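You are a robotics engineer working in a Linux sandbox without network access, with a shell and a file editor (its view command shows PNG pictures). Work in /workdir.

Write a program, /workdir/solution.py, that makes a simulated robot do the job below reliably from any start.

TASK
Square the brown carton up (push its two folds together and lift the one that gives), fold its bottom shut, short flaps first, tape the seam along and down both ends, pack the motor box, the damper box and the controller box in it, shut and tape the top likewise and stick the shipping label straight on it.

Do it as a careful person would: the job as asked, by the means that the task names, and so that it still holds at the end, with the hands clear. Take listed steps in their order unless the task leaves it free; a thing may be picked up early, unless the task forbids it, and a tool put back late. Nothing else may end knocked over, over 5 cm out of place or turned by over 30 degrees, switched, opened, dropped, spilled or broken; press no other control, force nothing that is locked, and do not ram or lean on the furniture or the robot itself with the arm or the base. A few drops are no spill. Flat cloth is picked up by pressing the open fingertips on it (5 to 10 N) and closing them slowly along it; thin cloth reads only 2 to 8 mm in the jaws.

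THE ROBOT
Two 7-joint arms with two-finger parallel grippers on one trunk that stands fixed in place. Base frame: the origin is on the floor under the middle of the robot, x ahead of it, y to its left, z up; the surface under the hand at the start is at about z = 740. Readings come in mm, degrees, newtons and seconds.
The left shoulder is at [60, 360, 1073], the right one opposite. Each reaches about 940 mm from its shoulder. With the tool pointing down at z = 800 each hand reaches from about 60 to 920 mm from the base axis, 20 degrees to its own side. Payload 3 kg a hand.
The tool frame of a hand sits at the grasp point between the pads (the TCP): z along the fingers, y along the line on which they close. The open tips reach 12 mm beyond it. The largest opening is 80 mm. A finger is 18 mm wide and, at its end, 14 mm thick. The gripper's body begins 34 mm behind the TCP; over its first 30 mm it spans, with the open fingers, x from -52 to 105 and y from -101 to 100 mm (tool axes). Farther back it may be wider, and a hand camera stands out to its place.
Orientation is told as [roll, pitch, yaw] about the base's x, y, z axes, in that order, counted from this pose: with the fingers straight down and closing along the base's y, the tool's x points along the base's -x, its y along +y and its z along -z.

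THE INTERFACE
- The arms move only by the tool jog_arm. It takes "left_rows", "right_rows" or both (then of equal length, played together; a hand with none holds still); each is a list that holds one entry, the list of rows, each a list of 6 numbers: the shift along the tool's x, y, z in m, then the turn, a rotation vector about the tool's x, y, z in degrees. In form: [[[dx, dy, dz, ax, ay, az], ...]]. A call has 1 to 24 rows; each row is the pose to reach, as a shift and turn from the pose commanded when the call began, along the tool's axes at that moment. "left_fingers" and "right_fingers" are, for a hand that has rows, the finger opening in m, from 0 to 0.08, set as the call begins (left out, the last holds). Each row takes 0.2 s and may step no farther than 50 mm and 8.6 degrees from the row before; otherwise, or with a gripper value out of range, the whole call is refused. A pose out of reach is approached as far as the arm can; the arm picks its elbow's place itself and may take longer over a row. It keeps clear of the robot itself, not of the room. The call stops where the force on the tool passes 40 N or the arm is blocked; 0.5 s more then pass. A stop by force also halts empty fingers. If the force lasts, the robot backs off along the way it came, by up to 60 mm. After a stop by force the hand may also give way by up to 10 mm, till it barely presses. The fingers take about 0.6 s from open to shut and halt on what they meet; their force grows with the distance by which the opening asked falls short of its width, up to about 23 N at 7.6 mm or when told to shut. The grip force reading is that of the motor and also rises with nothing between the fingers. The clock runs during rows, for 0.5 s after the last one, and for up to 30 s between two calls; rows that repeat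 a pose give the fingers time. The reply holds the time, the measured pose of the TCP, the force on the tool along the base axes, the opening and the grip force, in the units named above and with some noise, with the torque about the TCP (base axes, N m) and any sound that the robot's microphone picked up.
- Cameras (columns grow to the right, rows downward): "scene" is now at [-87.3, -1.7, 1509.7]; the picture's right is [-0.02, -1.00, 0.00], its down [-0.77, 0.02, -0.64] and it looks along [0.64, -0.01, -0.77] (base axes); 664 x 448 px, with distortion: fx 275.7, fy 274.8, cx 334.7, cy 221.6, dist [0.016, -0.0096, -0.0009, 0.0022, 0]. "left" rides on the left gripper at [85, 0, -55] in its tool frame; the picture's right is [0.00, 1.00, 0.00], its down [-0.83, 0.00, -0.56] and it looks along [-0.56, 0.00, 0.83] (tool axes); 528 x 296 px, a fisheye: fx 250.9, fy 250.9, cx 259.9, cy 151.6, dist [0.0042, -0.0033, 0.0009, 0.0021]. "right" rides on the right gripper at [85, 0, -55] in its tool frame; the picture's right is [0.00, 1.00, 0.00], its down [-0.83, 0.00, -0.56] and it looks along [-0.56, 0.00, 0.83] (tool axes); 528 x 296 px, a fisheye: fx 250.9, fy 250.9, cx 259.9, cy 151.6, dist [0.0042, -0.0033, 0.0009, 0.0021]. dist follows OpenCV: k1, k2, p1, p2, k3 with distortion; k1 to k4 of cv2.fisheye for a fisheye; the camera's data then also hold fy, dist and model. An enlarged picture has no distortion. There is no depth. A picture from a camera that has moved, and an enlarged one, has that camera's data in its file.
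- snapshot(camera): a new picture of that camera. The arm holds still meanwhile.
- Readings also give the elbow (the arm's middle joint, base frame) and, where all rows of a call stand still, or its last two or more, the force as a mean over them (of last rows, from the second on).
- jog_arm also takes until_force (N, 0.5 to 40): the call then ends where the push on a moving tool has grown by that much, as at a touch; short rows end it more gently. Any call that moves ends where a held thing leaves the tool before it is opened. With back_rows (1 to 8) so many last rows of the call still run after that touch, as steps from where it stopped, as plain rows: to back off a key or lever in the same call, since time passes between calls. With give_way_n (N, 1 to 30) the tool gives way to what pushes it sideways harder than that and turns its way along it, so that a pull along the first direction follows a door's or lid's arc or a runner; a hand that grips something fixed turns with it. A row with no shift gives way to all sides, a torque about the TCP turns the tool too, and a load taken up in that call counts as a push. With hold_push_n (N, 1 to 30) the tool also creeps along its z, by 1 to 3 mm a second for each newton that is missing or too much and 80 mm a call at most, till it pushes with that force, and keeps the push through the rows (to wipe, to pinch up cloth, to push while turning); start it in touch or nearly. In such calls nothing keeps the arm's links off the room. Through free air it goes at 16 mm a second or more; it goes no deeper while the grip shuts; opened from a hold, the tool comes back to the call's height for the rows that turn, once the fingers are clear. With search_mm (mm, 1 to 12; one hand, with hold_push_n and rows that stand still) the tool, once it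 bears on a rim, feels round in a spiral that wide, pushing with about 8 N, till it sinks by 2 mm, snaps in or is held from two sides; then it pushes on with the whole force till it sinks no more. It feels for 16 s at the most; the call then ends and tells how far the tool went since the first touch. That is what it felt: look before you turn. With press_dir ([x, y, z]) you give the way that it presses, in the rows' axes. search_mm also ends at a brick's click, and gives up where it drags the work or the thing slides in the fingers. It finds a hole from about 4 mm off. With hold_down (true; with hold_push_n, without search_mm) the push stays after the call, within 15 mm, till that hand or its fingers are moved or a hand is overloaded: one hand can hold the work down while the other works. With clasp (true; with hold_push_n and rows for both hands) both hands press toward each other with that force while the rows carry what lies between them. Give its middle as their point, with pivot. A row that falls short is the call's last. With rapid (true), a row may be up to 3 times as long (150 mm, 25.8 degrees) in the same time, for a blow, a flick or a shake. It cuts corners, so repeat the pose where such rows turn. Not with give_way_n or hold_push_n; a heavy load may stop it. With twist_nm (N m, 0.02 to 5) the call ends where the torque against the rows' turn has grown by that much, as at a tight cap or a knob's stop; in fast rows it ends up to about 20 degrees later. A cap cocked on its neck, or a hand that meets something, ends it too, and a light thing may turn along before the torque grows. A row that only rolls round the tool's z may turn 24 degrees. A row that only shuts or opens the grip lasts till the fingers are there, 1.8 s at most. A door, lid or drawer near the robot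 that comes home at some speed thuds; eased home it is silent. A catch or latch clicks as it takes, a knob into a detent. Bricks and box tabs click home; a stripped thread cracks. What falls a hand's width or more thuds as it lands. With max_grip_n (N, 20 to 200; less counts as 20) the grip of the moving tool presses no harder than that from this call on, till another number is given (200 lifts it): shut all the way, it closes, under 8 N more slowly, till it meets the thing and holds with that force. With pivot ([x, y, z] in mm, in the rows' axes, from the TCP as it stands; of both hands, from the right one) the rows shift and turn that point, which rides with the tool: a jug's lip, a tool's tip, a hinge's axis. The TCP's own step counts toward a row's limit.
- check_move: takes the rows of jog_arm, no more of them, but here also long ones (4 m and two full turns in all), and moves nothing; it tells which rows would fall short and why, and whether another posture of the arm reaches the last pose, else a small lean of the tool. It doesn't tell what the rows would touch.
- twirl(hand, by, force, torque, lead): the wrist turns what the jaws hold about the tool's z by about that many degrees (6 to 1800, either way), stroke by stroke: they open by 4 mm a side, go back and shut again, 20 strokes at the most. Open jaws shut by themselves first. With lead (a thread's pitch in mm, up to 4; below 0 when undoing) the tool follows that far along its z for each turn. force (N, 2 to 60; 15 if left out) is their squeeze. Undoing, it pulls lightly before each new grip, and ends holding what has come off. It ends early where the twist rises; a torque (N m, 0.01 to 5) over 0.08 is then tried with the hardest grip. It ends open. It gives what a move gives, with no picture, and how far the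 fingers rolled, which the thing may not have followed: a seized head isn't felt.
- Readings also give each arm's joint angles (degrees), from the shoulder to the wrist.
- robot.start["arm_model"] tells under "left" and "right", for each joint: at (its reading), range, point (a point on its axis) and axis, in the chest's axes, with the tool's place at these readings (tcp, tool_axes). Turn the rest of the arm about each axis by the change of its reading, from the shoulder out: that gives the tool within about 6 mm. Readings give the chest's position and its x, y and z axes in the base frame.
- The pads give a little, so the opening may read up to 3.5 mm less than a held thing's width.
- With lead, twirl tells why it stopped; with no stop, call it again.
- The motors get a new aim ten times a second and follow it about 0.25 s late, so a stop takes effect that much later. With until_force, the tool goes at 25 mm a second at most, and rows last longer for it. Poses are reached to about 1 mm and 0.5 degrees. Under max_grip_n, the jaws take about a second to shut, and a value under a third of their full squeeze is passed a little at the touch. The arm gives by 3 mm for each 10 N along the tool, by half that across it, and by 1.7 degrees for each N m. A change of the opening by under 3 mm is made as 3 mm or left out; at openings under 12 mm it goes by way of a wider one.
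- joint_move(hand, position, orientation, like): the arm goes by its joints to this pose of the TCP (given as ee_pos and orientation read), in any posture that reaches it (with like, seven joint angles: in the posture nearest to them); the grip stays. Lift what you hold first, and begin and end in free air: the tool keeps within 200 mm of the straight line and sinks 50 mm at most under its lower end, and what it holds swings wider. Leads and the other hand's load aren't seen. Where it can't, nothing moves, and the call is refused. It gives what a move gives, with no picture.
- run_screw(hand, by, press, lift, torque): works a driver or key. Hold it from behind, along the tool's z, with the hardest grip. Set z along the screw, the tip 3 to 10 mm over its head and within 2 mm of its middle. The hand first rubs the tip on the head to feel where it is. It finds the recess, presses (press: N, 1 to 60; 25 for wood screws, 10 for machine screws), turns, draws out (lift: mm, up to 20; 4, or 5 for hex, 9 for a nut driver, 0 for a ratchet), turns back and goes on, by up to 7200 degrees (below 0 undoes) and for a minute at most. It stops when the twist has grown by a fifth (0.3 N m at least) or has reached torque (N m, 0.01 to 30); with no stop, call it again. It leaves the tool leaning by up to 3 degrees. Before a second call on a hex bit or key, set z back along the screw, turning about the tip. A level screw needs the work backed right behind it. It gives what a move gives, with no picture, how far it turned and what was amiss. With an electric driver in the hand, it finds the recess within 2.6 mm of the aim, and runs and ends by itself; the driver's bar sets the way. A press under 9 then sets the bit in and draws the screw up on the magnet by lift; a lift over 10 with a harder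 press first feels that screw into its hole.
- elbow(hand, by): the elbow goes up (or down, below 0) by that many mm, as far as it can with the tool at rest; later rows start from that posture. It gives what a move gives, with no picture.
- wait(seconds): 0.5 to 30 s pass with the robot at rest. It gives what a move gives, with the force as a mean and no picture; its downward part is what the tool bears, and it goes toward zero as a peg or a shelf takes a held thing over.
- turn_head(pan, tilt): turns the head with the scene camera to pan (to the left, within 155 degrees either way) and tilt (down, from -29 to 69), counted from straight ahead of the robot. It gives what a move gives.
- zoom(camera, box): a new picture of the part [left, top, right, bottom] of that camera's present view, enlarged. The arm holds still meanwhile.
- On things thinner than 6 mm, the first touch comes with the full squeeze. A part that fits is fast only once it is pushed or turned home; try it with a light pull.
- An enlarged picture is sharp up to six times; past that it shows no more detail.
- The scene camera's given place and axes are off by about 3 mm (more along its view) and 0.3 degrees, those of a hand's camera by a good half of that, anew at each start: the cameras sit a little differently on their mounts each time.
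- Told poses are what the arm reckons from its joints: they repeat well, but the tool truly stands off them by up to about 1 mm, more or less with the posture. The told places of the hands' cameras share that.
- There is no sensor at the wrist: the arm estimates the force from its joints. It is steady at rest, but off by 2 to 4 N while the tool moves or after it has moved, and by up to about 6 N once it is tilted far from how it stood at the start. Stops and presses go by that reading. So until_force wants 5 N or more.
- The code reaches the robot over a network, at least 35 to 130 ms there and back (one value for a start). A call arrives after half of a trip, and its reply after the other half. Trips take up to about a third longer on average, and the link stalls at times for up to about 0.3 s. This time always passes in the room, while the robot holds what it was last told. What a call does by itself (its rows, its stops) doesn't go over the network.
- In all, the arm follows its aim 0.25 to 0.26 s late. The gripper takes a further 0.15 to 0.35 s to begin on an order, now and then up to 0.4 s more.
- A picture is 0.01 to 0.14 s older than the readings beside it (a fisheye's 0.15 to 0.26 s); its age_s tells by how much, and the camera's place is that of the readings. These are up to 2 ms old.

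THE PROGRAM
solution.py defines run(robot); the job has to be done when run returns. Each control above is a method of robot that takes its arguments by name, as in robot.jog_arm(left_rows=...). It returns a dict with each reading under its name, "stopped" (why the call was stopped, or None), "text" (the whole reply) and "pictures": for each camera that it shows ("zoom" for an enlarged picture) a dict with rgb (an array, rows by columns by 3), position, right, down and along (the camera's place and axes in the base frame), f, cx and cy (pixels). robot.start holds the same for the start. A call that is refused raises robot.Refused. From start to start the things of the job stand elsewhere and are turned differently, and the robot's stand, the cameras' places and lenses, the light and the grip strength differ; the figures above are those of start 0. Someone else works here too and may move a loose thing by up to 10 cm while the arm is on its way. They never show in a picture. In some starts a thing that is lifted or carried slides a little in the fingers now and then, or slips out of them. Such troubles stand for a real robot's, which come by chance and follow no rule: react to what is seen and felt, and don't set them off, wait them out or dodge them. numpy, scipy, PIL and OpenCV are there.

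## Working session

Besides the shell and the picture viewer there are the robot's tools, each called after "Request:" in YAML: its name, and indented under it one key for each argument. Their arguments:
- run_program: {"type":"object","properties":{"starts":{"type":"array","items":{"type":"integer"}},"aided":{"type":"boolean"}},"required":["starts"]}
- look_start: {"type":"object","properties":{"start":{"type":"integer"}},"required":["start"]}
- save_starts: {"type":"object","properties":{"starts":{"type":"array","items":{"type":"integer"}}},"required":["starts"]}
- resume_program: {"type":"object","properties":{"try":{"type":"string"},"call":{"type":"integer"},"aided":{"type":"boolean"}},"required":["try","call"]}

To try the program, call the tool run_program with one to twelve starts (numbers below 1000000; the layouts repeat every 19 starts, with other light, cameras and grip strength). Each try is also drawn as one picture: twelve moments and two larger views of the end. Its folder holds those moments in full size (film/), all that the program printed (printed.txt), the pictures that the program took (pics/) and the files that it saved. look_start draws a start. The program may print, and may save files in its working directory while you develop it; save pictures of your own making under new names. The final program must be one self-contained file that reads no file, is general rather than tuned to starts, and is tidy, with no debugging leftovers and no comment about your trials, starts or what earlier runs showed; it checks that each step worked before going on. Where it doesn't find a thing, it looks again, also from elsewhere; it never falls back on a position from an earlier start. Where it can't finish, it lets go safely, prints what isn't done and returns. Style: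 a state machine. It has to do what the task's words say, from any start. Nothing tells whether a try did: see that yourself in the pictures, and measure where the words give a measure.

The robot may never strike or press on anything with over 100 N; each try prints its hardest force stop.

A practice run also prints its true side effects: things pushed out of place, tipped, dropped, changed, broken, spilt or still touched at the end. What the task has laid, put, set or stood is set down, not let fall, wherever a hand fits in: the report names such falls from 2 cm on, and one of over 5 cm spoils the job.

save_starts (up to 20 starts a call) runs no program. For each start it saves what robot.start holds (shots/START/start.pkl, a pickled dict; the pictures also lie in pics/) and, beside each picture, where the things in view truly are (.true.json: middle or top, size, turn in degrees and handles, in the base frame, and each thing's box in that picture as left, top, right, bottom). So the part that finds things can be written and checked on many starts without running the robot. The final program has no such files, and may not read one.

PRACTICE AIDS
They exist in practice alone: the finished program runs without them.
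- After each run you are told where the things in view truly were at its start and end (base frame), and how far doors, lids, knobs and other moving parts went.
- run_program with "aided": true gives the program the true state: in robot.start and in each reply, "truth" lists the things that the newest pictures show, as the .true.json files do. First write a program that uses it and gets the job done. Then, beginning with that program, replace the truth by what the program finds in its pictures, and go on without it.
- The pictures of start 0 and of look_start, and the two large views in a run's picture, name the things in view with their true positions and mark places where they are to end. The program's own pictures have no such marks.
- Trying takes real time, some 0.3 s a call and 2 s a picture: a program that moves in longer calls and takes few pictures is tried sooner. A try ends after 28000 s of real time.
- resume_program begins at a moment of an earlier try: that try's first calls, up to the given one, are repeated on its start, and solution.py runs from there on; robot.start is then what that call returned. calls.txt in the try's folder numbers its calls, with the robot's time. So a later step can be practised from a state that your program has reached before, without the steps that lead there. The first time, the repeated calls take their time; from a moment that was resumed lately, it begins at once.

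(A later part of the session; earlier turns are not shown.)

Request:
run_program:
  starts: [185,179,181,182,183,184,186,187]

```text
start 185: the program ran to its end; ended at 1022 s after 442 calls; force stops 0; side effects: none; picture: runs/121_start185/film.png
truly, at the start (base frame, mm): brown carton middle [591.0, -304.0, 742.0], turned -75.0 degrees; motor box middle [571.0, -37.0, 765.0], turned -41.0 degrees; brown carton inside top [548.0, -315.0, 818.0], turned -75.0 degrees; damper box middle [616.0, 75.0, 757.0], turned -177.0 degrees; controller box middle [723.0, -76.0, 755.0], turned 121.0 degrees; shipping label middle [796.0, 60.0, 815.0], turned -65.0 degrees; brown carton front bottom flap middle [505.0, -326.0, 742.0], turned to 0.0 degrees (shut 90.0, open 0.0); brown carton left bottom flap middle [500.0, -291.0, 748.0], turned to 0.0 degrees (shut 90.0, open 0.0); brown carton back bottom flap middle [543.0, -471.0, 751.0], turned to 0.0 degrees (shut 90.0, open 0.0); brown carton left wall middle [582.0, -270.0, 748.0], turned to 2.0 degrees (shut 90.0, open 0.0); brown carton back wall middle [629.0, -449.0, 751.0], turned to 178.0 degrees (shut 90.0, open 0.0); brown carton left top flap middle [664.0, -248.0, 748.0], turned to 0.0 degrees (shut 90.0, open 0.0); brown carton front top flap middle [677.0, -281.0, 742.0], turned to 0.0 degrees (shut 90.0, open 0.0); landing cloth middle [645.0, 239.0, 760.0], its own corners [[671.0, 339.0, 741.0], [706.0, 260.0, 756.0], [676.0, 188.0, 782.0], [528.0, 276.0, 741.0]], 23% lying open; brown carton back top flap middle [715.0, -426.0, 751.0], turned to 0.0 degrees (shut 90.0, open 0.0); label feeder middle [820.0, 71.0, 777.0], turned -65.0 degrees
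truly, at the end (base frame, mm): brown carton middle [646.0, -356.0, 792.0], turned -170.0 degrees; motor box middle [623.0, -238.0, 768.0], turned 10.0 degrees; brown carton inside top [633.0, -280.0, 748.0], turned -170.0 degrees; damper box middle [634.0, -305.0, 761.0], turned 9.0 degrees; controller box middle [626.0, -257.0, 808.0], turned 99.0 degrees; shipping label middle [621.0, -247.0, 845.0], turned 99.0 degrees; brown carton right top flap middle [557.0, -292.0, 837.0], turned to 92.5 degrees (shut 90.0, open 0.0); brown carton front top flap middle [640.0, -318.0, 843.0], turned to 90.2 degrees (shut 90.0, open 0.0); brown carton right wall middle [520.0, -299.0, 792.0], turned to 87.5 degrees (shut 90.0, open 0.0); lens filter tin middle [595.0, 575.0, 761.0], turned -90.0 degrees; spare battery middle [595.0, 670.0, 762.0], turned -90.0 degrees; brown carton back top flap middle [621.0, -243.0, 843.0], turned to 90.3 degrees (shut 90.0, open 0.0); spare motor middle [595.0, 480.0, 763.0], turned -90.0 degrees
truly, parts that move: brown carton front bottom flap turns from 90 (shut) to 0 (open) degrees: 0 at the start, 0 to 90.4 on the way, 90 at the end; brown carton left bottom flap turns from 90 (shut) to 0 (open) degrees: 0 at the start, 0 to 159.6 on the way, 90.5 at the end; brown carton back bottom flap turns from 90 (shut) to 0 (open) degrees: 0 at the start, -2.1 to 90.4 on the way, 90 at the end; brown carton left wall turns from 90 (shut) to 0 (open) degrees: 2 at the start, 2 to 135 on the way, 87.5 at the end; brown carton back wall turns from 90 (shut) to 0 (open) degrees: 178 at the start, 45 to 178 on the way, 92.5 at the end; brown carton left top flap turns from 90 (shut) to 0 (open) degrees: 0 at the start, 0 to 157.7 on the way, 92.5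 at the end; brown carton front top flap turns from 90 (shut) to 0 (open) degrees: 0 at the start, -80.6 to 90.4 on the way, 90.2 at the end; brown carton back top flap turns from 90 (shut) to 0 (open) degrees: 0 at the start, -79.6 to 90.4 on the way, 90.3 at the end
All done.
m:0.2/0.99 c:1.3/1.00 m:1.9/0.99 d:0.7/0.90 c:2.0/0.99 7>10 12>9 12>10 12>10 12>10 12>10 12>10 12>11 12>10

start 179: the program ran to its end; ended at 977 s after 427 calls; force stops 0; side effects: none; picture: runs/121_start179/film.png
truly, at the start (base frame, mm): brown carton middle [710.0, -211.0, 742.0], turned -106.0 degrees; motor box middle [546.0, -1.0, 765.0], turned 170.0 degrees; brown carton inside top [667.0, -199.0, 818.0], turned -106.0 degrees; damper box middle [595.0, 153.0, 757.0], turned 38.0 degrees; controller box middle [706.0, 139.0, 755.0], turned -164.0 degrees; shipping label middle [835.0, 80.0, 815.0], turned -121.0 degrees; brown carton back bottom flap middle [584.0, -331.0, 751.0], turned to 0.0 degrees (shut 90.0, open 0.0); brown carton back wall middle [669.0, -355.0, 751.0], turned to 178.0 degrees (shut 90.0, open 0.0); brown carton front bottom flap middle [625.0, -187.0, 742.0], turned to 0.0 degrees (shut 90.0, open 0.0); brown carton left bottom flap middle [638.0, -154.0, 748.0], turned to 0.0 degrees (shut 90.0, open 0.0); landing cloth middle [645.0, 289.0, 760.0], its own corners [[671.0, 389.0, 741.0], [706.0, 310.0, 756.0], [676.0, 238.0, 782.0], [528.0, 326.0, 741.0]], 23% lying open; brown carton left wall middle [720.0, -177.0, 748.0], turned to 2.0 degrees (shut 90.0, open 0.0); brown carton back top flap middle [755.0, -380.0, 751.0], turned to 0.0 degrees (shut 90.0, open 0.0); brown carton front top flap middle [796.0, -236.0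, 742.0], turned to 0.0 degrees (shut 90.0, open 0.0); brown carton left top flap middle [802.0, -201.0, 748.0], turned to 0.0 degrees (shut 90.0, open 0.0); label feeder middle [857.0, 67.0, 777.0], turned -121.0 degrees
truly, at the end (base frame, mm): brown carton middle [645.0, -355.0, 792.0], turned -170.0 degrees; motor box middle [620.0, -241.0, 768.0], turned 100.0 degrees; brown carton inside top [632.0, -280.0, 748.0], turned -170.0 degrees; damper box middle [632.0, -305.0, 761.0], turned 9.0 degrees; controller box middle [623.0, -257.0, 808.0], turned -80.0 degrees; shipping label middle [621.0, -248.0, 845.0], turned 99.0 degrees; brown carton right top flap middle [556.0, -292.0, 836.0], turned to 94.1 degrees (shut 90.0, open 0.0); brown carton front top flap middle [639.0, -318.0, 843.0], turned to 90.2 degrees (shut 90.0, open 0.0); brown carton right wall middle [519.0, -299.0, 792.0], turned to 87.5 degrees (shut 90.0, open 0.0); lens filter tin middle [595.0, 625.0, 761.0], turned -90.0 degrees; spare motor middle [595.0, 530.0, 763.0], turned -90.0 degrees; brown carton back top flap middle [619.0, -243.0, 843.0], turned to 90.4 degrees (shut 90.0, open 0.0); spare battery middle [595.0, 720.0, 762.0], turned -90.0 degrees
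truly, parts that move: brown carton back bottom flap turns from 90 (shut) to 0 (open) degrees: 0 at the start, -2.1 to 90.4 on the way, 90 at the end; brown carton back wall turns from 90 (shut) to 0 (open) degrees: 178 at the start, 45 to 178 on the way, 92.5 at the end; brown carton front bottom flap turns from 90 (shut) to 0 (open) degrees: 0 at the start, 0 to 90.3 on the way, 90 at the end; brown carton left bottom flap turns from 90 (shut) to 0 (open) degrees: 0 at the start, 0 to 161.1 on the way, 91.4 at the end; brown carton left wall turns from 90 (shut) to 0 (open) degrees: 2 at the start, 2 to 135 on the way, 87.5 at the end; brown carton back top flap turns from 90 (shut) to 0 (open) degrees: 0 at the start, -79.9 to 90.4 on the way, 90.4 at the end; brown carton front top flap turns from 90 (shut) to 0 (open) degrees: 0 at the start, -80 to 90.4 on the way, 90.2 at the end; brown carton left top flap turns from 90 (shut) to 0 (open) degrees: 0 at the start, 0 to 158.1 on the way, 92.9 at the end
All done.
m:2.5/0.97 m:1.0/0.97 d:0.8/0.82 c:1.3/0.95 5>10 14>9 8>10 13>10 12>9 11>11 11>10 14>10 9>10

start 181: the program ran to its end; ended at 1079 s after 482 calls; force stops 0; side effects: none; picture: runs/121_start181/film.png
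truly, at the start (base frame, mm): brown carton middle [612.0, -234.0, 742.0], turned -74.0 degrees; motor box middle [476.0, -3.0, 765.0], turned -20.0 degrees; brown carton inside top [569.0, -246.0, 818.0], turned -74.0 degrees; damper box middle [389.0, 149.0, 757.0], turned -12.0 degrees; controller box middle [486.0, 114.0, 755.0], turned 130.0 degrees; shipping label middle [615.0, 37.0, 815.0], turned -87.0 degrees; brown carton left bottom flap middle [520.0, -223.0, 748.0], turned to 0.0 degrees (shut 90.0, open 0.0); label feeder middle [641.0, 38.0, 777.0], turned -87.0 degrees; brown carton front bottom flap middle [526.0, -258.0, 742.0], turned to 0.0 degrees (shut 90.0, open 0.0); brown carton left wall middle [602.0, -200.0, 748.0], turned to 2.0 degrees (shut 90.0, open 0.0); brown carton back bottom flap middle [567.0, -403.0, 751.0], turned to 0.0 degrees (shut 90.0, open 0.0); brown carton back wall middle [652.0, -378.0, 751.0], turned to 178.0 degrees (shut 90.0, open 0.0); landing cloth middle [495.0, 289.0, 760.0], its own corners [[521.0, 389.0, 741.0], [556.0, 310.0, 756.0], [526.0, 238.0, 782.0], [378.0, 326.0, 741.0]], 23% lying open; brown carton left top flap middle [684.0, -177.0, 748.0], turned to 0.0 degrees (shut 90.0, open 0.0); brown carton front top flap middle [697.0, -210.0, 742.0], turned to 0.0 degrees (shut 90.0, open 0.0); brown carton back top flap middle [738.0, -354.0, 751.0], turned to 0.0 degrees (shut 90.0, open 0.0)
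truly, at the end (base frame, mm): brown carton middle [598.0, -328.0, 792.0], turned -155.0 degrees; motor box middle [542.0, -216.0, 771.0], turned -153.0 degrees; brown carton inside top [565.0, -258.0, 748.0], turned -155.0 degrees; damper box middle [572.0, -278.0, 761.0], turned 24.0 degrees; controller box middle [552.0, -234.0, 814.0], turned 116.0 degrees; shipping label middle [546.0, -228.0, 845.0], turned 115.0 degrees; brown carton right top flap middle [495.0, -289.0, 837.0], turned to 92.5 degrees (shut 90.0, open 0.0); lens filter tin middle [445.0, 625.0, 761.0], turned -90.0 degrees; spare motor middle [445.0, 530.0, 763.0], turned -90.0 degrees; brown carton front top flap middle [581.0, -293.0, 843.0], turned to 90.2 degrees (shut 90.0, open 0.0); spare battery middle [445.0, 720.0, 762.0], turned -90.0 degrees; brown carton right wall middle [461.0, -307.0, 792.0], turned to 87.5 degrees (shut 90.0, open 0.0); wind meter middle [550.0, 578.0, 760.0], turned -90.0 degrees; spare battery middle [550.0, 673.0, 762.0], turned -90.0 degrees; brown carton back top flap middle [543.0, -226.0, 843.0], turned to 90.4 degrees (shut 90.0, open 0.0); red tape gun middle [570.0, -626.0, 769.0], turned 0.0 degrees
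truly, parts that move: brown carton left bottom flap turns from 90 (shut) to 0 (open) degrees: 0 at the start, 0 to 156.6 on the way, 89.7 at the end; brown carton front bottom flap turns from 90 (shut) to 0 (open) degrees: 0 at the start, 0 to 90.4 on the way, 90 at the end; brown carton left wall turns from 90 (shut) to 0 (open) degrees: 2 at the start, 2 to 135 on the way, 87.5 at the end; brown carton back bottom flap turns from 90 (shut) to 0 (open) degrees: 0 at the start, -2.1 to 90.4 on the way, 90 at the end; brown carton back wall turns from 90 (shut) to 0 (open) degrees: 178 at the start, 45 to 178 on the way, 92.5 at the end; brown carton left top flap turns from 90 (shut) to 0 (open) degrees: 0 at the start, 0 to 157.5 on the way, 92.2 at the end; brown carton front top flap turns from 90 (shut) to 0 (open) degrees: 0 at the start, -81 to 90.4 on the way, 90.2 at the end; brown carton back top flap turns from 90 (shut) to 0 (open) degrees: 0 at the start, -80 to 90.4 on the way, 90.4 at the end
pack: stopped in row 13 (right hand): the held thing left the tool; the commanded pose is now the measured one
pack: stopped in row 4 (right hand): the held thing left the tool; the commanded pose is now the measured one
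All done.
m:0.9/0.94 m:1.8/0.93 m:1.0/0.93 m:4.6/0.92 d:1.8/0.81 d:2.1/0.81 c:1.2/0.92 6>10 14>10 12>10 12>9 14>9 13>11 12>10 12>10 12>10

start 182: the program ran to its end; ended at 1022 s after 466 calls; force stops 0; side effects: none; picture: runs/121_start182/film.png
truly, at the start (base frame, mm): brown carton middle [595.0, -272.0, 742.0], turned -94.0 degrees; motor box middle [498.0, 40.0, 765.0], turned 14.0 degrees; brown carton inside top [550.0, -269.0, 818.0], turned -94.0 degrees; damper box middle [607.0, 142.0, 757.0], turned -35.0 degrees; controller box middle [580.0, -63.0, 755.0], turned 157.0 degrees; shipping label middle [733.0, 71.0, 815.0], turned -83.0 degrees; brown carton back bottom flap middle [495.0, -415.0, 751.0], turned to 0.0 degrees (shut 90.0, open 0.0); brown carton back wall middle [584.0, -422.0, 751.0], turned to 178.0 degrees (shut 90.0, open 0.0); brown carton front bottom flap middle [506.0, -266.0, 742.0], turned to 0.0 degrees (shut 90.0, open 0.0); brown carton back top flap middle [672.0, -429.0, 751.0], turned to 0.0 degrees (shut 90.0, open 0.0); brown carton left bottom flap middle [513.0, -231.0, 748.0], turned to 0.0 degrees (shut 90.0, open 0.0); brown carton left wall middle [597.0, -237.0, 748.0], turned to 2.0 degrees (shut 90.0, open 0.0); brown carton front top flap middle [683.0, -279.0, 742.0], turned to 0.0 degrees (shut 90.0, open 0.0); brown carton left top flap middle [682.0, -244.0, 748.0], turned to 0.0 degrees (shut 90.0, open 0.0); landing cloth middle [595.0, 289.0, 760.0], its own corners [[621.0, 389.0, 741.0], [656.0, 310.0, 756.0], [626.0, 238.0, 782.0], [478.0, 326.0, 741.0]], 23% lying open; red tape gun middle [678.0, -623.0, 769.0], turned 2.0 degrees
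truly, at the end (base frame, mm): brown carton middle [613.0, -330.0, 792.0], turned -155.0 degrees; motor box middle [559.0, -223.0, 768.0], turned -64.0 degrees; brown carton inside top [581.0, -260.0, 748.0], turned -155.0 degrees; damper box middle [587.0, -282.0, 761.0], turned -155.0 degrees; controller box middle [567.0, -239.0, 808.0], turned 115.0 degrees; shipping label middle [556.0, -228.0, 845.0], turned 116.0 degrees; brown carton right top flap middle [510.0, -292.0, 837.0], turned to 92.9 degrees (shut 90.0, open 0.0); brown carton right wall middle [477.0, -309.0, 792.0], turned to 87.5 degrees (shut 90.0, open 0.0); brown carton front top flap middle [597.0, -295.0, 843.0], turned to 90.2 degrees (shut 90.0, open 0.0); lens filter tin middle [545.0, 625.0, 761.0], turned -90.0 degrees; spare motor middle [545.0, 530.0, 763.0], turned -90.0 degrees; spare battery middle [545.0, 720.0, 762.0], turned -90.0 degrees; brown carton back top flap middle [558.0, -228.0, 843.0], turned to 90.4 degrees (shut 90.0, open 0.0); wind meter middle [650.0, 578.0, 760.0], turned -90.0 degrees; brown carton left top flap middle [645.0, -231.0, 838.0], turned to 92.2 degrees (shut 90.0, open 0.0); spare battery middle [650.0, 673.0, 762.0], turned -90.0 degrees
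truly, parts that move: brown carton back bottom flap turns from 90 (shut) to 0 (open) degrees: 0 at the start, -2.1 to 90.4 on the way, 90 at the end; brown carton back wall turns from 90 (shut) to 0 (open) degrees: 178 at the start, 45 to 178 on the way, 92.5 at the end; brown carton front bottom flap turns from 90 (shut) to 0 (open) degrees: 0 at the start, 0 to 90.4 on the way, 90 at the end; brown carton back top flap turns from 90 (shut) to 0 (open) degrees: 0 at the start, -78.2 to 90.4 on the way, 90.4 at the end; brown carton left bottom flap turns from 90 (shut) to 0 (open) degrees: 0 at the start, 0 to 159.4 on the way, 90.3 at the end; brown carton left wall turns from 90 (shut) to 0 (open) degrees: 2 at the start, 2 to 135 on the way, 87.5 at the end; brown carton front top flap turns from 90 (shut) to 0 (open) degrees: 0 at the start, -79.8 to 90.4 on the way, 90.2 at the end; brown carton left top flap turns from 90 (shut) to 0 (open) degrees: 0 at the start, 0 to 157.1 on the way, 92.2 at the end
All done.
c:0.8/0.93 m:2.9/0.93 d:1.2/0.91 d:2.2/0.81 c:0.0/0.93 c:0.0/0.93 c:1.0/0.93 c:1.5/0.90 0>10 11>10 10>10 10>10 12>10 8>10 9>11 12>10 10>11

start 183: the program ran to its end; ended at 1001 s after 443 calls; force stops 0; side effects: none; picture: runs/121_start183/film.png
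truly, at the start (base frame, mm): motor box middle [392.0, -155.0, 765.0], turned -166.0 degrees; brown carton inside top [570.0, -177.0, 818.0], turned -140.0 degrees; damper box middle [426.0, 98.0, 757.0], turned -112.0 degrees; controller box middle [551.0, 109.0, 755.0], turned 107.0 degrees; shipping label middle [667.0, 78.0, 815.0], turned -56.0 degrees; brown carton back wall middle [483.0, -307.0, 751.0], turned to 178.0 degrees (shut 90.0, open 0.0); brown carton back bottom flap middle [426.0, -239.0, 751.0], turned to 0.0 degrees (shut 90.0, open 0.0); brown carton back top flap middle [539.0, -376.0, 751.0], turned to 0.0 degrees (shut 90.0, open 0.0); landing cloth middle [495.0, 289.0, 760.0], its own corners [[521.0, 389.0, 741.0], [556.0, 310.0, 756.0], [526.0, 238.0, 782.0], [378.0, 326.0, 741.0]], 23% lying open; brown carton front bottom flap middle [542.0, -143.0, 742.0], turned to 0.0 degrees (shut 90.0, open 0.0); brown carton left bottom flap middle [571.0, -124.0, 748.0], turned to 0.0 degrees (shut 90.0, open 0.0); brown carton front top flap middle [655.0, -280.0, 742.0], turned to 0.0 degrees (shut 90.0, open 0.0); brown carton left wall middle [625.0, -190.0, 748.0], turned to 2.0 degrees (shut 90.0, open 0.0); label feeder middle [688.0, 92.0, 777.0], turned -56.0 degrees; brown carton left top flap middle [679.0, -255.0, 748.0], turned to 0.0 degrees (shut 90.0, open 0.0); red tape gun middle [587.0, -584.0, 769.0], turned -13.0 degrees
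truly, at the end (base frame, mm): brown carton middle [605.0, -264.0, 792.0], turned -146.0 degrees; motor box middle [531.0, -166.0, 768.0], turned 124.0 degrees; brown carton inside top [561.0, -201.0, 748.0], turned -146.0 degrees; damper box middle [571.0, -224.0, 761.0], turned 33.0 degrees; controller box middle [543.0, -183.0, 808.0], turned -56.0 degrees; shipping label middle [537.0, -174.0, 845.0], turned 124.0 degrees; lens filter tin middle [445.0, 625.0, 761.0], turned -90.0 degrees; spare motor middle [445.0, 530.0, 763.0], turned -90.0 degrees; spare battery middle [445.0, 720.0, 762.0], turned -90.0 degrees; brown carton right top flap middle [497.0, -243.0, 838.0], turned to 92.1 degrees (shut 90.0, open 0.0); wind meter middle [550.0, 578.0, 760.0], turned -90.0 degrees; spare battery middle [550.0, 673.0, 762.0], turned -90.0 degrees; brown carton right wall middle [466.0, -266.0, 792.0], turned to 87.5 degrees (shut 90.0, open 0.0); red tape gun middle [596.0, -588.0, 769.0], turned -14.0 degrees; brown carton front top flap middle [583.0, -233.0, 843.0], turned to 90.2 degrees (shut 90.0, open 0.0); brown carton back top flap middle [534.0, -172.0, 843.0], turned to 90.4 degrees (shut 90.0, open 0.0)
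truly, parts that move: brown carton back wall turns from 90 (shut) to 0 (open) degrees: 178 at the start, 45 to 178 on the way, 92.5 at the end; brown carton back bottom flap turns from 90 (shut) to 0 (open) degrees: 0 at the start, -2.2 to 90.3 on the way, 90 at the end; brown carton back top flap turns from 90 (shut) to 0 (open) degrees: 0 at the start, -80.2 to 90.4 on the way, 90.4 at the end; brown carton front bottom flap turns from 90 (shut) to 0 (open) degrees: 0 at the start, 0 to 90.3 on the way, 90 at the end; brown carton left bottom flap turns from 90 (shut) to 0 (open) degrees: 0 at the start, 0 to 163 on the way, 92.3 at the end; brown carton front top flap turns from 90 (shut) to 0 (open) degrees: 0 at the start, -80.7 to 90.4 on the way, 90.2 at the end; brown carton left wall turns from 90 (shut) to 0 (open) degrees: 2 at the start, 2 to 135 on the way, 87.5 at the end; brown carton left top flap turns from 90 (shut) to 0 (open) degrees: 0 at the start, 0 to 160.5 on the way, 93.9 at the end
All done.
m:1.2/0.96 c:1.6/0.96 m:2.2/0.96 d:1.1/0.83 c:2.5/0.95 8>12 14>8 10>11 14>10 14>11 13>10 12>10 13>11 13>9

start 184: the program ran to its end; ended at 810 s after 390 calls; force stops 0; side effects: damper box was let fall 3 cm into its place; picture: runs/121_start184/film.png
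truly, at the start (base frame, mm): brown carton middle [712.0, -238.0, 742.0], turned -137.0 degrees; motor box middle [486.0, -31.0, 765.0], turned 13.0 degrees; brown carton inside top [682.0, -205.0, 818.0], turned -137.0 degrees; damper box middle [485.0, 60.0, 757.0], turned -35.0 degrees; controller box middle [604.0, 16.0, 755.0], turned -109.0 degrees; shipping label middle [740.0, 5.0, 815.0], turned -90.0 degrees; brown carton back bottom flap middle [542.0, -274.0, 751.0], turned to 0.0 degrees (shut 90.0, open 0.0); brown carton right bottom flap middle [519.0, -300.0, 744.0], turned to -0.0 degrees (shut 90.0, open 0.0); label feeder middle [766.0, 5.0, 777.0], turned -90.0 degrees; brown carton back wall middle [602.0, -339.0, 751.0], turned to 178.0 degrees (shut 90.0, open 0.0); landing cloth middle [595.0, 239.0, 760.0], its own corners [[621.0, 339.0, 741.0], [656.0, 259.0, 756.0], [626.0, 188.0, 782.0], [478.0, 275.0, 741.0]], 23% lying open; brown carton front bottom flap middle [652.0, -172.0, 742.0], turned to 0.0 degrees (shut 90.0, open 0.0); brown carton back top flap middle [662.0, -404.0, 751.0], turned to 0.0 degrees (shut 90.0, open 0.0); brown carton left bottom flap middle [681.0, -151.0, 748.0], turned to 0.0 degrees (shut 90.0, open 0.0); brown carton left wall middle [738.0, -214.0, 748.0], turned to 2.0 degrees (shut 90.0, open 0.0); brown carton front top flap middle [773.0, -303.0, 742.0], turned to 0.0 degrees (shut 90.0, open 0.0)
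truly, at the end (base frame, mm): brown carton middle [595.0, -337.0, 792.0], turned -173.0 degrees; motor box middle [577.0, -217.0, 769.0], turned 98.0 degrees; brown carton inside top [585.0, -261.0, 748.0], turned -173.0 degrees; damper box middle [477.0, 55.0, 775.0], turned -44.0 degrees; controller box middle [559.0, 27.0, 755.0], turned -105.0 degrees; shipping label middle [740.0, 5.0, 815.0], turned -90.0 degrees; brown carton front top flap middle [598.0, -361.0, 873.0], turned to -39.2 degrees (shut 90.0, open 0.0); brown carton right top flap middle [471.0, -276.0, 877.0], turned to 0.0 degrees (shut 90.0, open 0.0); lens filter tin middle [545.0, 575.0, 761.0], turned -90.0 degrees; spare battery middle [545.0, 670.0, 762.0], turned -90.0 degrees; brown carton right wall middle [471.0, -275.0, 792.0], turned to 87.5 degrees (shut 90.0, open 0.0); spare motor middle [545.0, 480.0, 763.0], turned -90.0 degrees; brown carton left top flap middle [693.0, -246.0, 877.0], turned to 0.0 degrees (shut 90.0, open 0.0); brown carton back top flap middle [566.0, -162.0, 873.0], turned to -38.6 degrees (shut 90.0, open 0.0); spare battery middle [650.0, 623.0, 762.0], turned -90.0 degrees; red tape gun middle [650.0, -627.0, 769.0], turned 6.0 degrees
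truly, parts that move: brown carton back bottom flap turns from 90 (shut) to 0 (open) degrees: 0 at the start, -2 to 90.3 on the way, 90.1 at the end; brown carton right bottom flap turns from 90 (shut) to 0 (open) degrees: -0 at the start, -0 to 153.6 on the way, 89.8 at the end; brown carton back wall turns from 90 (shut) to 0 (open) degrees: 178 at the start, 45 to 178 on the way, 92.5 at the end; brown carton front bottom flap turns from 90 (shut) to 0 (open) degrees: 0 at the start, 0 to 90.2 on the way, 90 at the end; brown carton back top flap turns from 90 (shut) to 0 (open) degrees: 0 at the start, -79.4 to 3.2 on the way, -38.6 at the end; brown carton left bottom flap turns from 90 (shut) to 0 (open) degrees: 0 at the start, 0 to 162 on the way, 92 at the end; brown carton left wall turns from 90 (shut) to 0 (open) degrees: 2 at the start, 2 to 135 on the way, 87.5 at the end; brown carton front top flap turns from 90 (shut) to 0 (open) degrees: 0 at the start, -80.8 to 2.1 on the way, -39.2 at the end
pack: stopped in row 5 (right hand): the held thing left the tool; the commanded pose is now the measured one
pack: the damper box is not to be seen
pack: the damper box is not to be seen
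pack: the damper box is not to be seen
pack: the damper box is not to be seen
pack: the damper box is not to be seen
pack: the damper box is not to be seen
pack: the damper box is not to be seen
pack: the damper box is not to be seen
pack: the damper box is not to be seen
pack: the damper box is not to be seen
pack: the damper box is not to be seen
Not done: pack the damper box, pack the controller box, fold the top shut, tape the top, stick the label on
m:2.1/0.96 m:1.2/0.98 d:1.8/0.93

start 186: the program ran to its end; ended at 1039 s after 457 calls; force stops 0; side effects: none; picture: runs/121_start186/film.png
truly, at the start (base frame, mm): brown carton middle [723.0, -158.0, 742.0], turned -93.0 degrees; motor box middle [499.0, -25.0, 765.0], turned -103.0 degrees; brown carton inside top [678.0, -156.0, 818.0], turned -93.0 degrees; damper box middle [505.0, 152.0, 757.0], turned 55.0 degrees; controller box middle [609.0, 59.0, 755.0], turned -87.0 degrees; shipping label middle [767.0, 56.0, 815.0], turned -85.0 degrees; landing cloth middle [595.0, 289.0, 760.0], its own corners [[621.0, 389.0, 741.0], [656.0, 310.0, 756.0], [626.0, 238.0, 782.0], [478.0, 326.0, 741.0]], 23% lying open; brown carton back bottom flap middle [627.0, -303.0, 751.0], turned to 0.0 degrees (shut 90.0, open 0.0); label feeder middle [793.0, 58.0, 777.0], turned -85.0 degrees; brown carton right bottom flap middle [630.0, -339.0, 744.0], turned to -0.0 degrees (shut 90.0, open 0.0); brown carton front bottom flap middle [634.0, -154.0, 742.0], turned to 0.0 degrees (shut 90.0, open 0.0); brown carton left bottom flap middle [639.0, -119.0, 748.0], turned to 0.0 degrees (shut 90.0, open 0.0); brown carton back wall middle [716.0, -307.0, 751.0], turned to 178.0 degrees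 (shut 90.0, open 0.0); brown carton left wall middle [724.0, -123.0, 748.0], turned to 2.0 degrees (shut 90.0, open 0.0)
truly, at the end (base frame, mm): brown carton middle [620.0, -288.0, 792.0], turned -150.0 degrees; motor box middle [561.0, -186.0, 768.0], turned -61.0 degrees; brown carton inside top [582.0, -221.0, 748.0], turned -150.0 degrees; damper box middle [594.0, -245.0, 761.0], turned -151.0 degrees; controller box middle [569.0, -199.0, 808.0], turned -61.0 degrees; shipping label middle [562.0, -193.0, 845.0], turned 120.0 degrees; brown carton right top flap middle [515.0, -258.0, 838.0], turned to 92.1 degrees (shut 90.0, open 0.0); lens filter tin middle [545.0, 625.0, 761.0], turned -90.0 degrees; brown carton right wall middle [482.0, -278.0, 792.0], turned to 87.5 degrees (shut 90.0, open 0.0); spare motor middle [545.0, 530.0, 763.0], turned -90.0 degrees; spare battery middle [545.0, 720.0, 762.0], turned -90.0 degrees; brown carton front top flap middle [602.0, -255.0, 843.0], turned to 90.2 degrees (shut 90.0, open 0.0); brown carton back top flap middle [558.0, -191.0, 843.0], turned to 90.3 degrees (shut 90.0, open 0.0); red tape gun middle [668.0, -579.0, 769.0], turned 10.0 degrees; wind meter middle [650.0, 578.0, 760.0], turned -90.0 degrees; spare battery middle [650.0, 673.0, 762.0], turned -90.0 degrees
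truly, parts that move: brown carton back bottom flap turns from 90 (shut) to 0 (open) degrees: 0 at the start, -2.1 to 90.4 on the way, 90 at the end; brown carton right bottom flap turns from 90 (shut) to 0 (open) degrees: -0 at the start, -0 to 157.7 on the way, 89.7 at the end; brown carton front bottom flap turns from 90 (shut) to 0 (open) degrees: 0 at the start, 0 to 90.4 on the way, 90 at the end; brown carton left bottom flap turns from 90 (shut) to 0 (open) degrees: 0 at the start, 0 to 157.8 on the way, 89.7 at the end; brown carton back wall turns from 90 (shut) to 0 (open) degrees: 178 at the start, 45 to 178 on the way, 92.5 at the end; brown carton left wall turns from 90 (shut) to 0 (open) degrees: 2 at the start, 2 to 135 on the way, 87.5 at the end; brown carton back top flap turns from 90 (shut) to 0 (open) degrees: 0 at the start, -77.9 to 90.4 on the way, 90.3 at the end; brown carton left top flap turns from 90 (shut) to 0 (open) degrees: 0 at the start, 0 to 158.3 on the way, 92.8 at the end
All done.
m:0.5/0.92 m:3.3/0.92 d:2.5/0.77 c:1.0/0.92 c:1.8/0.90 4>11 10>9 7>11 10>10 12>10 10>10 8>10 12>11 7>10

start 187: the program ran to its end; ended at 1161 s after 498 calls; force stops 0; side effects: none; picture: runs/121_start187/film.png
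truly, at the start (base frame, mm): brown carton middle [524.0, -113.0, 742.0], turned -83.0 degrees; motor box middle [469.0, 102.0, 765.0], turned -122.0 degrees; brown carton inside top [480.0, -119.0, 818.0], turned -83.0 degrees; damper box middle [526.0, 216.0, 757.0], turned 89.0 degrees; controller box middle [573.0, 78.0, 755.0], turned -49.0 degrees; shipping label middle [703.0, 40.0, 815.0], turned -99.0 degrees; landing cloth middle [545.0, 339.0, 760.0], its own corners [[571.0, 439.0, 741.0], [606.0, 360.0, 756.0], [576.0, 288.0, 782.0], [428.0, 376.0, 741.0]], 23% lying open; brown carton back wall middle [543.0, -262.0, 751.0], turned to 178.0 degrees (shut 90.0, open 0.0); brown carton back top flap middle [632.0, -250.0, 751.0], turned to 0.0 degrees (shut 90.0, open 0.0); brown carton back bottom flap middle [455.0, -273.0, 751.0], turned to 0.0 degrees (shut 90.0, open 0.0); red tape gun middle [589.0, -526.0, 769.0], turned 19.0 degrees; label feeder middle [728.0, 36.0, 777.0], turned -99.0 degrees; brown carton front top flap middle [612.0, -102.0, 742.0], turned to 0.0 degrees (shut 90.0, open 0.0); brown carton left wall middle [520.0, -78.0, 748.0], turned to 2.0 degrees (shut 90.0, open 0.0); brown carton front bottom flap middle [436.0, -125.0, 742.0], turned to 0.0 degrees (shut 90.0, open 0.0); brown carton left top flap middle [604.0, -67.0, 748.0], turned to 0.0 degrees (shut 90.0, open 0.0)
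truly, at the end (base frame, mm): brown carton middle [580.0, -242.0, 792.0], turned -145.0 degrees; motor box middle [509.0, -146.0, 768.0], turned 126.0 degrees; brown carton inside top [536.0, -179.0, 748.0], turned -145.0 degrees; damper box middle [548.0, -200.0, 761.0], turned -145.0 degrees; controller box middle [518.0, -159.0, 808.0], turned 126.0 degrees; shipping label middle [512.0, -156.0, 845.0], turned 126.0 degrees; spare motor middle [495.0, 580.0, 763.0], turned -90.0 degrees; lens filter tin middle [495.0, 675.0, 761.0], turned -90.0 degrees; red tape gun middle [588.0, -527.0, 769.0], turned 19.0 degrees; brown carton right top flap middle [472.0, -222.0, 837.0], turned to 92.6 degrees (shut 90.0, open 0.0); spare battery middle [495.0, 770.0, 762.0], turned -90.0 degrees; brown carton right wall middle [442.0, -246.0, 792.0], turned to 87.5 degrees (shut 90.0, open 0.0); wind meter middle [600.0, 628.0, 760.0], turned -90.0 degrees; brown carton front top flap middle [558.0, -211.0, 843.0], turned to 90.2 degrees (shut 90.0, open 0.0); spare battery middle [600.0, 723.0, 762.0], turned -90.0 degrees
truly, parts that move: brown carton back wall turns from 90 (shut) to 0 (open) degrees: 178 at the start, 45 to 178 on the way, 92.5 at the end; brown carton back top flap turns from 90 (shut) to 0 (open) degrees: 0 at the start, -80.2 to 90.4 on the way, 90.4 at the end; brown carton back bottom flap turns from 90 (shut) to 0 (open) degrees: 0 at the start, -2.1 to 90.4 on the way, 90 at the end; brown carton front top flap turns from 90 (shut) to 0 (open) degrees: 0 at the start, -81 to 90.4 on the way, 90.2 at the end; brown carton left wall turns from 90 (shut) to 0 (open) degrees: 2 at the start, 2 to 135 on the way, 87.5 at the end; brown carton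 front bottom flap turns from 90 (shut) to 0 (open) degrees: 0 at the start, 0 to 90.4 on the way, 90 at the end; brown carton left top flap turns from 90 (shut) to 0 (open) degrees: 0 at the start, 0 to 158.3 on the way, 92.9 at the end; brown carton left bottom flap turns from 90 (shut) to 0 (open) degrees: 0 at the start, 0 to 157.6 on the way, 89.7 at the end
clear_table: stopped in row 8 (right hand): the held thing left the tool; the commanded pose is now the measured one
clear_table: the controller box has moved
clear_table: stopped in row 4 (right hand): the held thing left the tool; the commanded pose is now the measured one
pack: the damper box is not in the hand
All done.
m:0.8/0.86 c:1.6/0.98 c:1.2/0.99 c:0.5/0.99 m:0.7/0.99 d:0.9/0.92 c:0.9/0.99 4>10 11>11 9>9 13>11 14>10 11>11 10>10 13>11 8>12
```

```bash
cd /workdir && ls && wc -l src/*.py && cat dev/build.py && cat dev/where.py && cat dev/sheet.py && cat dev/ed.py
```

```text
dev
pics
runs
shots
solution.py
src
start0
tmp
   94 src/a_geometry.py
   62 src/b_kinematics.py
  232 src/c_things.py
  202 src/d_poses.py
  126 src/e_arms.py
  242 src/f_plans.py
  321 src/g_eyes.py
  804 src/h_job.py
 2083 total
"""python dev/build.py [final | aided | blind] [try call]  -> solution.py"""
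import sys,glob,re
mode=sys.argv[1]
src=''.join(open(f).read() for f in sorted(glob.glob('/workdir/src/*.py')))
if mode!='final':
    res='None'
    extra=[a for a in sys.argv if a.endswith('.py')][1:]; sys.argv=[a for a in sys.argv if a not in extra]
    if len(sys.argv)>3:
        run=glob.glob(f'/workdir/runs/{sys.argv[2]}*')[0]
        for l in open(run+'/states.txt'):
            k,rest=l.split(' ',1)
            if k==sys.argv[3]: res=repr((int(k),rest.strip()))
        assert res!='None'
    src+=f'\nMODE={mode!r}\nRESUME={res}\n'+open('/workdir/dev/patch.py').read()
    for f in extra: src+=open(f).read()
open('/workdir/solution.py','w').write(src)
"""calls before each later overview of a try"""
import sys,glob,json
for a in sys.argv[1:]:
    d=glob.glob(f'/workdir/runs/{a}')[0]; calls=[l.split() for l in open(d+'/calls.txt')]
    zs=[i for i,c in enumerate(calls) if c[3]=='zoom']; js=[json.load(open(j)) for j in sorted(glob.glob(d+'/pics/*_zoom.json'))]; names=sorted(glob.glob(d+'/pics/*_zoom.json'))
    f0=js[0].get('f',js[0].get('fx'))
    for i,j,n in list(zip(zs,js,names))[4:]:
        if j['position'][0]<50 and abs(j.get('f',j.get('fx'))-f0)<5:
            print(a,'pic',n[-13:-10],' '.join(f"{c[0]}:{c[3][:3]}:{float(c[1])-float(p[1]):.1f}" for p,c in zip(calls[i-11:i],calls[i-10:i+1])))
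"""python dev/sheet.py run_start first last [cols] -> tmp/a.png"""
import sys,glob
from PIL import Image,ImageDraw
d=glob.glob(f'/workdir/runs/{sys.argv[1]}')[0]; lo,hi=int(sys.argv[2]),int(sys.argv[3]); n=int(sys.argv[4]) if len(sys.argv)>4 else 6
f=[p for p in sorted(glob.glob(d+'/pics/*_zoom.png')) if lo<=int(p.split('/')[-1].split('_')[0])<=hi]
w=1560//n; S=Image.new('RGB',(w*n,w*((len(f)+n-1)//n)))
for i,p in enumerate(f):
    im=Image.open(p).convert('RGB'); im.thumbnail((w,w),Image.LANCZOS); ImageDraw.Draw(im).text((2,2),p.split('/')[-1][:3],fill='yellow'); S.paste(im,(i%n*w,i//n*w))
S.save('/workdir/tmp/a.png'); print(len(f))
def sub(p,a,b):
    s=open(p).read(); assert s.count(a)==1,(p,a,s.count(a)); open(p,'w').write(s.replace(a,b))
def cut(p,a,b,new):
    s=open(p).read(); i=s.index(a); j=s.index(b,i) if b else len(s); open(p,'w').write(s[:i]+new+s[j:])
A,B,C,D,E,F,G,J=['/workdir/src/'+n+'.py' for n in 'a_geometry b_kinematics c_things d_poses e_arms f_plans g_eyes h_job'.split()]
```

```bash
cd /workdir && cat src/c_things.py && cat runs/121_start184/printed.txt | tail -60
```

```text
# ---------------------------------------------------------------- things

@dataclass(frozen=True)
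class Thing:
    """Something on the table. Its own axes are e, along its yaw, and n, to the left of that."""
    x: float
    y: float
    yaw: float

    @property
    def e(self):
        return heading(self.yaw)

    @property
    def n(self):
        return heading(self.yaw + 90)

    def at(self, along=0, across=0, up=0):
        return np.array([self.x, self.y, TABLE + up]) + along * self.e + across * self.n

    def spread(self, points):
        """Points given in the thing's own axes, in the base frame."""
        return self.at() + points @ np.array([self.e, self.n, Z])

    def part(self, along, across, *size):
        return Block(*self.at(along, across)[:2], self.yaw, *size)

    def moved(self, shift):
        return replace(self, x=self.x + shift[0], y=self.y + shift[1])

    def guises(self):
        return [self]

    def offset(self, other):
        return np.hypot(self.x - other.x, self.y - other.y)

    def toward(self, other, share):
        return replace(self, x=self.x + (other.x - self.x) * share, y=self.y + (other.y - self.y) * share,
                       yaw=self.yaw + (other.yaw - self.yaw) * share)


@dataclass(frozen=True)
class Block(Thing):
    length: float
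    width: float
    height: float
    base: float = 0

    def solids(self):
        return [self.spread(grid((-self.length / 2, self.length / 2), (-self.width / 2, self.width / 2),
                                 (self.base, self.base + self.height)))]

    def blocks(self):
        return [self]

    def guises(self):
        """The block as it is and, unless that looks much the same, fallen over about its longer side."""
        shorter = "width" if self.width <= self.length else "length"
        fallen = replace(self, height=getattr(self, shorter), **{shorter: self.height})
        return [self, fallen] if abs(fallen.height - self.height) > 8 else [self]

    def quarter_turns(self):
        """The same block, told with its axes in each of the four directions."""
        sizes = [(self.length, self.width), (self.width, self.length)] * 2
        return [replace(self, yaw=wrap(self.yaw + 90 * turns), length=length, width=width)
                for turns, (length, width) in enumerate(sizes)]

    def lengthwise(self):
        """Those of its quarter turns in which e lies along its longer side."""
        return [turned for turned in self.quarter_turns() if turned.width <= turned.length]

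    def points(self):
        """Points all over its footprint, on the table and at the height to which it is lifted."""
        shares = np.linspace(-0.5, 0.5, 5)
        return self.spread(grid(shares * self.length, shares * self.width, (0, 75)))

    def distance(self, points):
        """How near some points come to it or to its mirror image under its base. A gap in height counts double."""
        local = (points - self.at(up=self.base)) @ np.array([self.e, self.n, Z]).T
        outside = (np.abs(local) - (self.length / 2, self.width / 2, self.height)) * (1, 1, 2)
        return (np.linalg.norm(np.maximum(outside, 0), axis=1) + np.minimum(outside.max(1), 0)).min()


@dataclass(frozen=True)
class Gun(Thing):
    """The tape gun; e runs from the handle to the roller. It lies on its plate, unless its hub is to one side."""
    hub_side: int = 0

    def guises(self):
        return [replace(self, hub_side=side) for side in (0, 1, -1) if side * self.hub_side >= 0]

    def solids(self):
        """Its red parts: the handle and, unless that is turned away from the robot, the hub of the roll."""
        parts = [grid((-152, -26), (-29, -7), (12, 46))]
        if self.hub_side >= 0:
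            parts.append(np.array([36 * X + 10 * Y + 55 * Z + 38 * heading(angle) for angle in range(0, 360, 20)]))
        if self.hub_side:
            axes = turn(Y, -21 if self.hub_side > 0 else -6) @ turn(X, -90 * self.hub_side)
            parts = [(part - 29 * Z) @ axes.T + 47 * Z for part in parts]
        return [self.spread(part) for part in parts]

    def blocks(self):
        return [self.part(-89, -18, 126, 24, 48), self.part(36, 10, 106, 106, 58),
                self.part(110, -30, 90, 66, 58)]


@dataclass(frozen=True)
class Label(Thing):
    """The shipping label on its feeder; e points to the end that stands free."""
    up: float = 75

    def solids(self):
        return [self.spread(grid((-57, 57), (-38, 38), (self.up,)))]

    def blocks(self):
        return [self.part(-26, 0, 118, 120, 75), self.part(0, 0, 114, 76, 11, 65)]


LYING, BOTTOM_UP, ON_END, UPRIGHT = "lying", "bottom up", "on end", "upright"
LONG, SHORT, CARD, FLAP = 220.0, 150.5, 3.5, 75.0
LONG_HINGE, SHORT_HINGE = 51.3, 47.5


@dataclass(frozen=True)
class Carton(Thing):
    """The carton. Lying, x and y are the middle of the wall it lies on; else those of its outline.

    shear is the angle between its walls; the flap angles are those of the upper flaps, left,
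    right, near and far, counted inward from straight up.
    """
    stance: str
    shear: float = 90
    left: float = 0
    right: float = 0
    near: float = 0
    far: float = 0
    sealed: bool = False

    @property
    def rim(self):
        """Height of the upper long flaps' hinges."""
        return 2 * LONG_HINGE + (FLAP if self.stance == BOTTOM_UP else 1)

    @property
    def outline(self):
        """Length along e and height of the carton with one end shut and the other open."""
        size = LONG + 2 * CARD, 2 * LONG_HINGE + 1 + FLAP
        return size[::-1] if self.stance == ON_END else size

    def solids(self):
        """The corners of its walls and flaps."""
        slant = heading(self.shear) * SHORT / 2
        lower = 90 if self.stance == UPRIGHT else 0
        panels = []
        for middle, along, size, hinge, upper in (
                (slant, -X, LONG, LONG_HINGE, self.left), (-slant, X, LONG, LONG_HINGE, self.right),
                (-X * LONG / 2, -unit(slant), SHORT, SHORT_HINGE, self.near),
                (X * LONG / 2, unit(slant), SHORT, SHORT_HINGE, self.far)):
            out = np.cross(along, Z)
            middle = middle + out * CARD / 2
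            panels.append(middle + grid((-.5, .5), (-.5, .5), (-1, 1)) @ [along * size, out * CARD, Z * hinge])
            for end, angle in ((Z, upper), (-Z, lower)):
                axes = [along * (size - 3), (out * cos(angle) + end * sin(angle)) * CARD,
                        (end * cos(angle) - out * sin(angle)) * FLAP]
                panels.append(middle + end * hinge + grid((-.5, .5), (-.5, .5), (0, 1)) @ axes)
        panels = np.array(panels)
        if self.stance == LYING:
            panels = (panels + slant + CARD * Y) @ [X, Z, -Y]
        elif self.stance == ON_END:
            panels = panels @ [-Z, Y, X] + (FLAP / 2 - 0.5, 0, LONG / 2 + CARD)
        else:
            panels = panels + Z * (self.rim - LONG_HINGE)
        return list(self.spread(panels))

    def points(self):
        """Points all over its walls and flaps."""
        weights = np.array([np.kron(np.kron([a, 1 - a], [.5, .5]), [b, 1 - b])
                            for a in np.linspace(0, 1, 7) for b in (0, .5, 1)])
        return np.vstack(weights @ np.array(self.solids()))

    def blocks(self):
        corners = (np.vstack(self.solids()) - self.at()) @ np.array([self.e, self.n, Z]).T
        low, high = corners.min(0), corners.max(0)
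        return [self.part(*(low + high)[:2] / 2, *(high - low)[:2], high[2])]


BOX_SIZES = {"motor box": (56, 56, 50), "damper box": (70, 45, 35), "controller box": (90, 52, 30)}

# What stands round the free part of the table, from its front left corner: the next work place,
# the outgoing parcel and two spare rolls of tape.
NEIGHBOURS = [(300, 210, 600, 400, 45), (560, -135, 170, 170, 70), (510, -885, 108, 108, 48), (600, -785, 108, 108, 48)]


@dataclass(frozen=True)
class Bench:
    """The free part of the table: its front and left edges, and the foot of the leaflet at its back."""
    front: float
    left: float
    leaflet: Block

    def holds(self, box):
        x, y, _ = box.points().T
        return x.min() > self.front + 10 and y.min() > self.left - 895 and y.max() < self.left

    def blocks(self):
        slope = [self.leaflet.part(100 + 0.64 * (height - 54), 0, 200, self.leaflet.width, height)
                 for height in range(54, 271, 54)]
        columns = [Block(*SHOULDER[hand][:2], 0, 230, 230, 600) for hand in HANDS]
        neighbours = [Block(self.front + ahead, self.left + across, 0, *size) for ahead, across, *size in NEIGHBOURS]
        return slope + columns + neighbours


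HAND_BODY = np.vstack([
    grid((-20, 20), np.linspace(-101, 101, 15), (-34, -52)),
    grid((-30, 30), np.linspace(-98, 98, 9), (-70, -100)),
    grid((-52,), (-13, 13), (-45, -85)),
    grid((0,), (-90, 90), (-130, -155)),
    [(x, y, z) for y in (-14, 14) for x, z in ((50, -58), (75, -58), (95, -45), (110, -65), (88, -80))],
    [(52 * cos(a), 52 * sin(a), z) for a in range(0, 360, 45) for z in (-110, -160, -210, -260)]])


def hand_points(pose, opening=80):
    half = opening / 2
    fingers = np.vstack([grid((-9, 9), (-half - 14, -half, half, half + 14), (12, 0)),
                         grid((-10, 10), (-half - 24, half + 24), (-20,))])
    return pose[0] + np.vstack([HAND_BODY, fingers]) @ pose[1].T


def clearance(points, things):
    return min((block.distance(points) for thing in things for block in thing.blocks()), default=999)
pack: stopped in row 5 (right hand): the held thing left the tool; the commanded pose is now the measured one
pack: the damper box is not to be seen
pack: the damper box is not to be seen
pack: the damper box is not to be seen
pack: the damper box is not to be seen
pack: the damper box is not to be seen
pack: the damper box is not to be seen
pack: the damper box is not to be seen
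pack: the damper box is not to be seen
pack: the damper box is not to be seen
pack: the damper box is not to be seen
pack: the damper box is not to be seen
Not done: pack the damper box, pack the controller box, fold the top shut, tape the top, stick the label on
m:2.1/0.96 m:1.2/0.98 d:1.8/0.93
```

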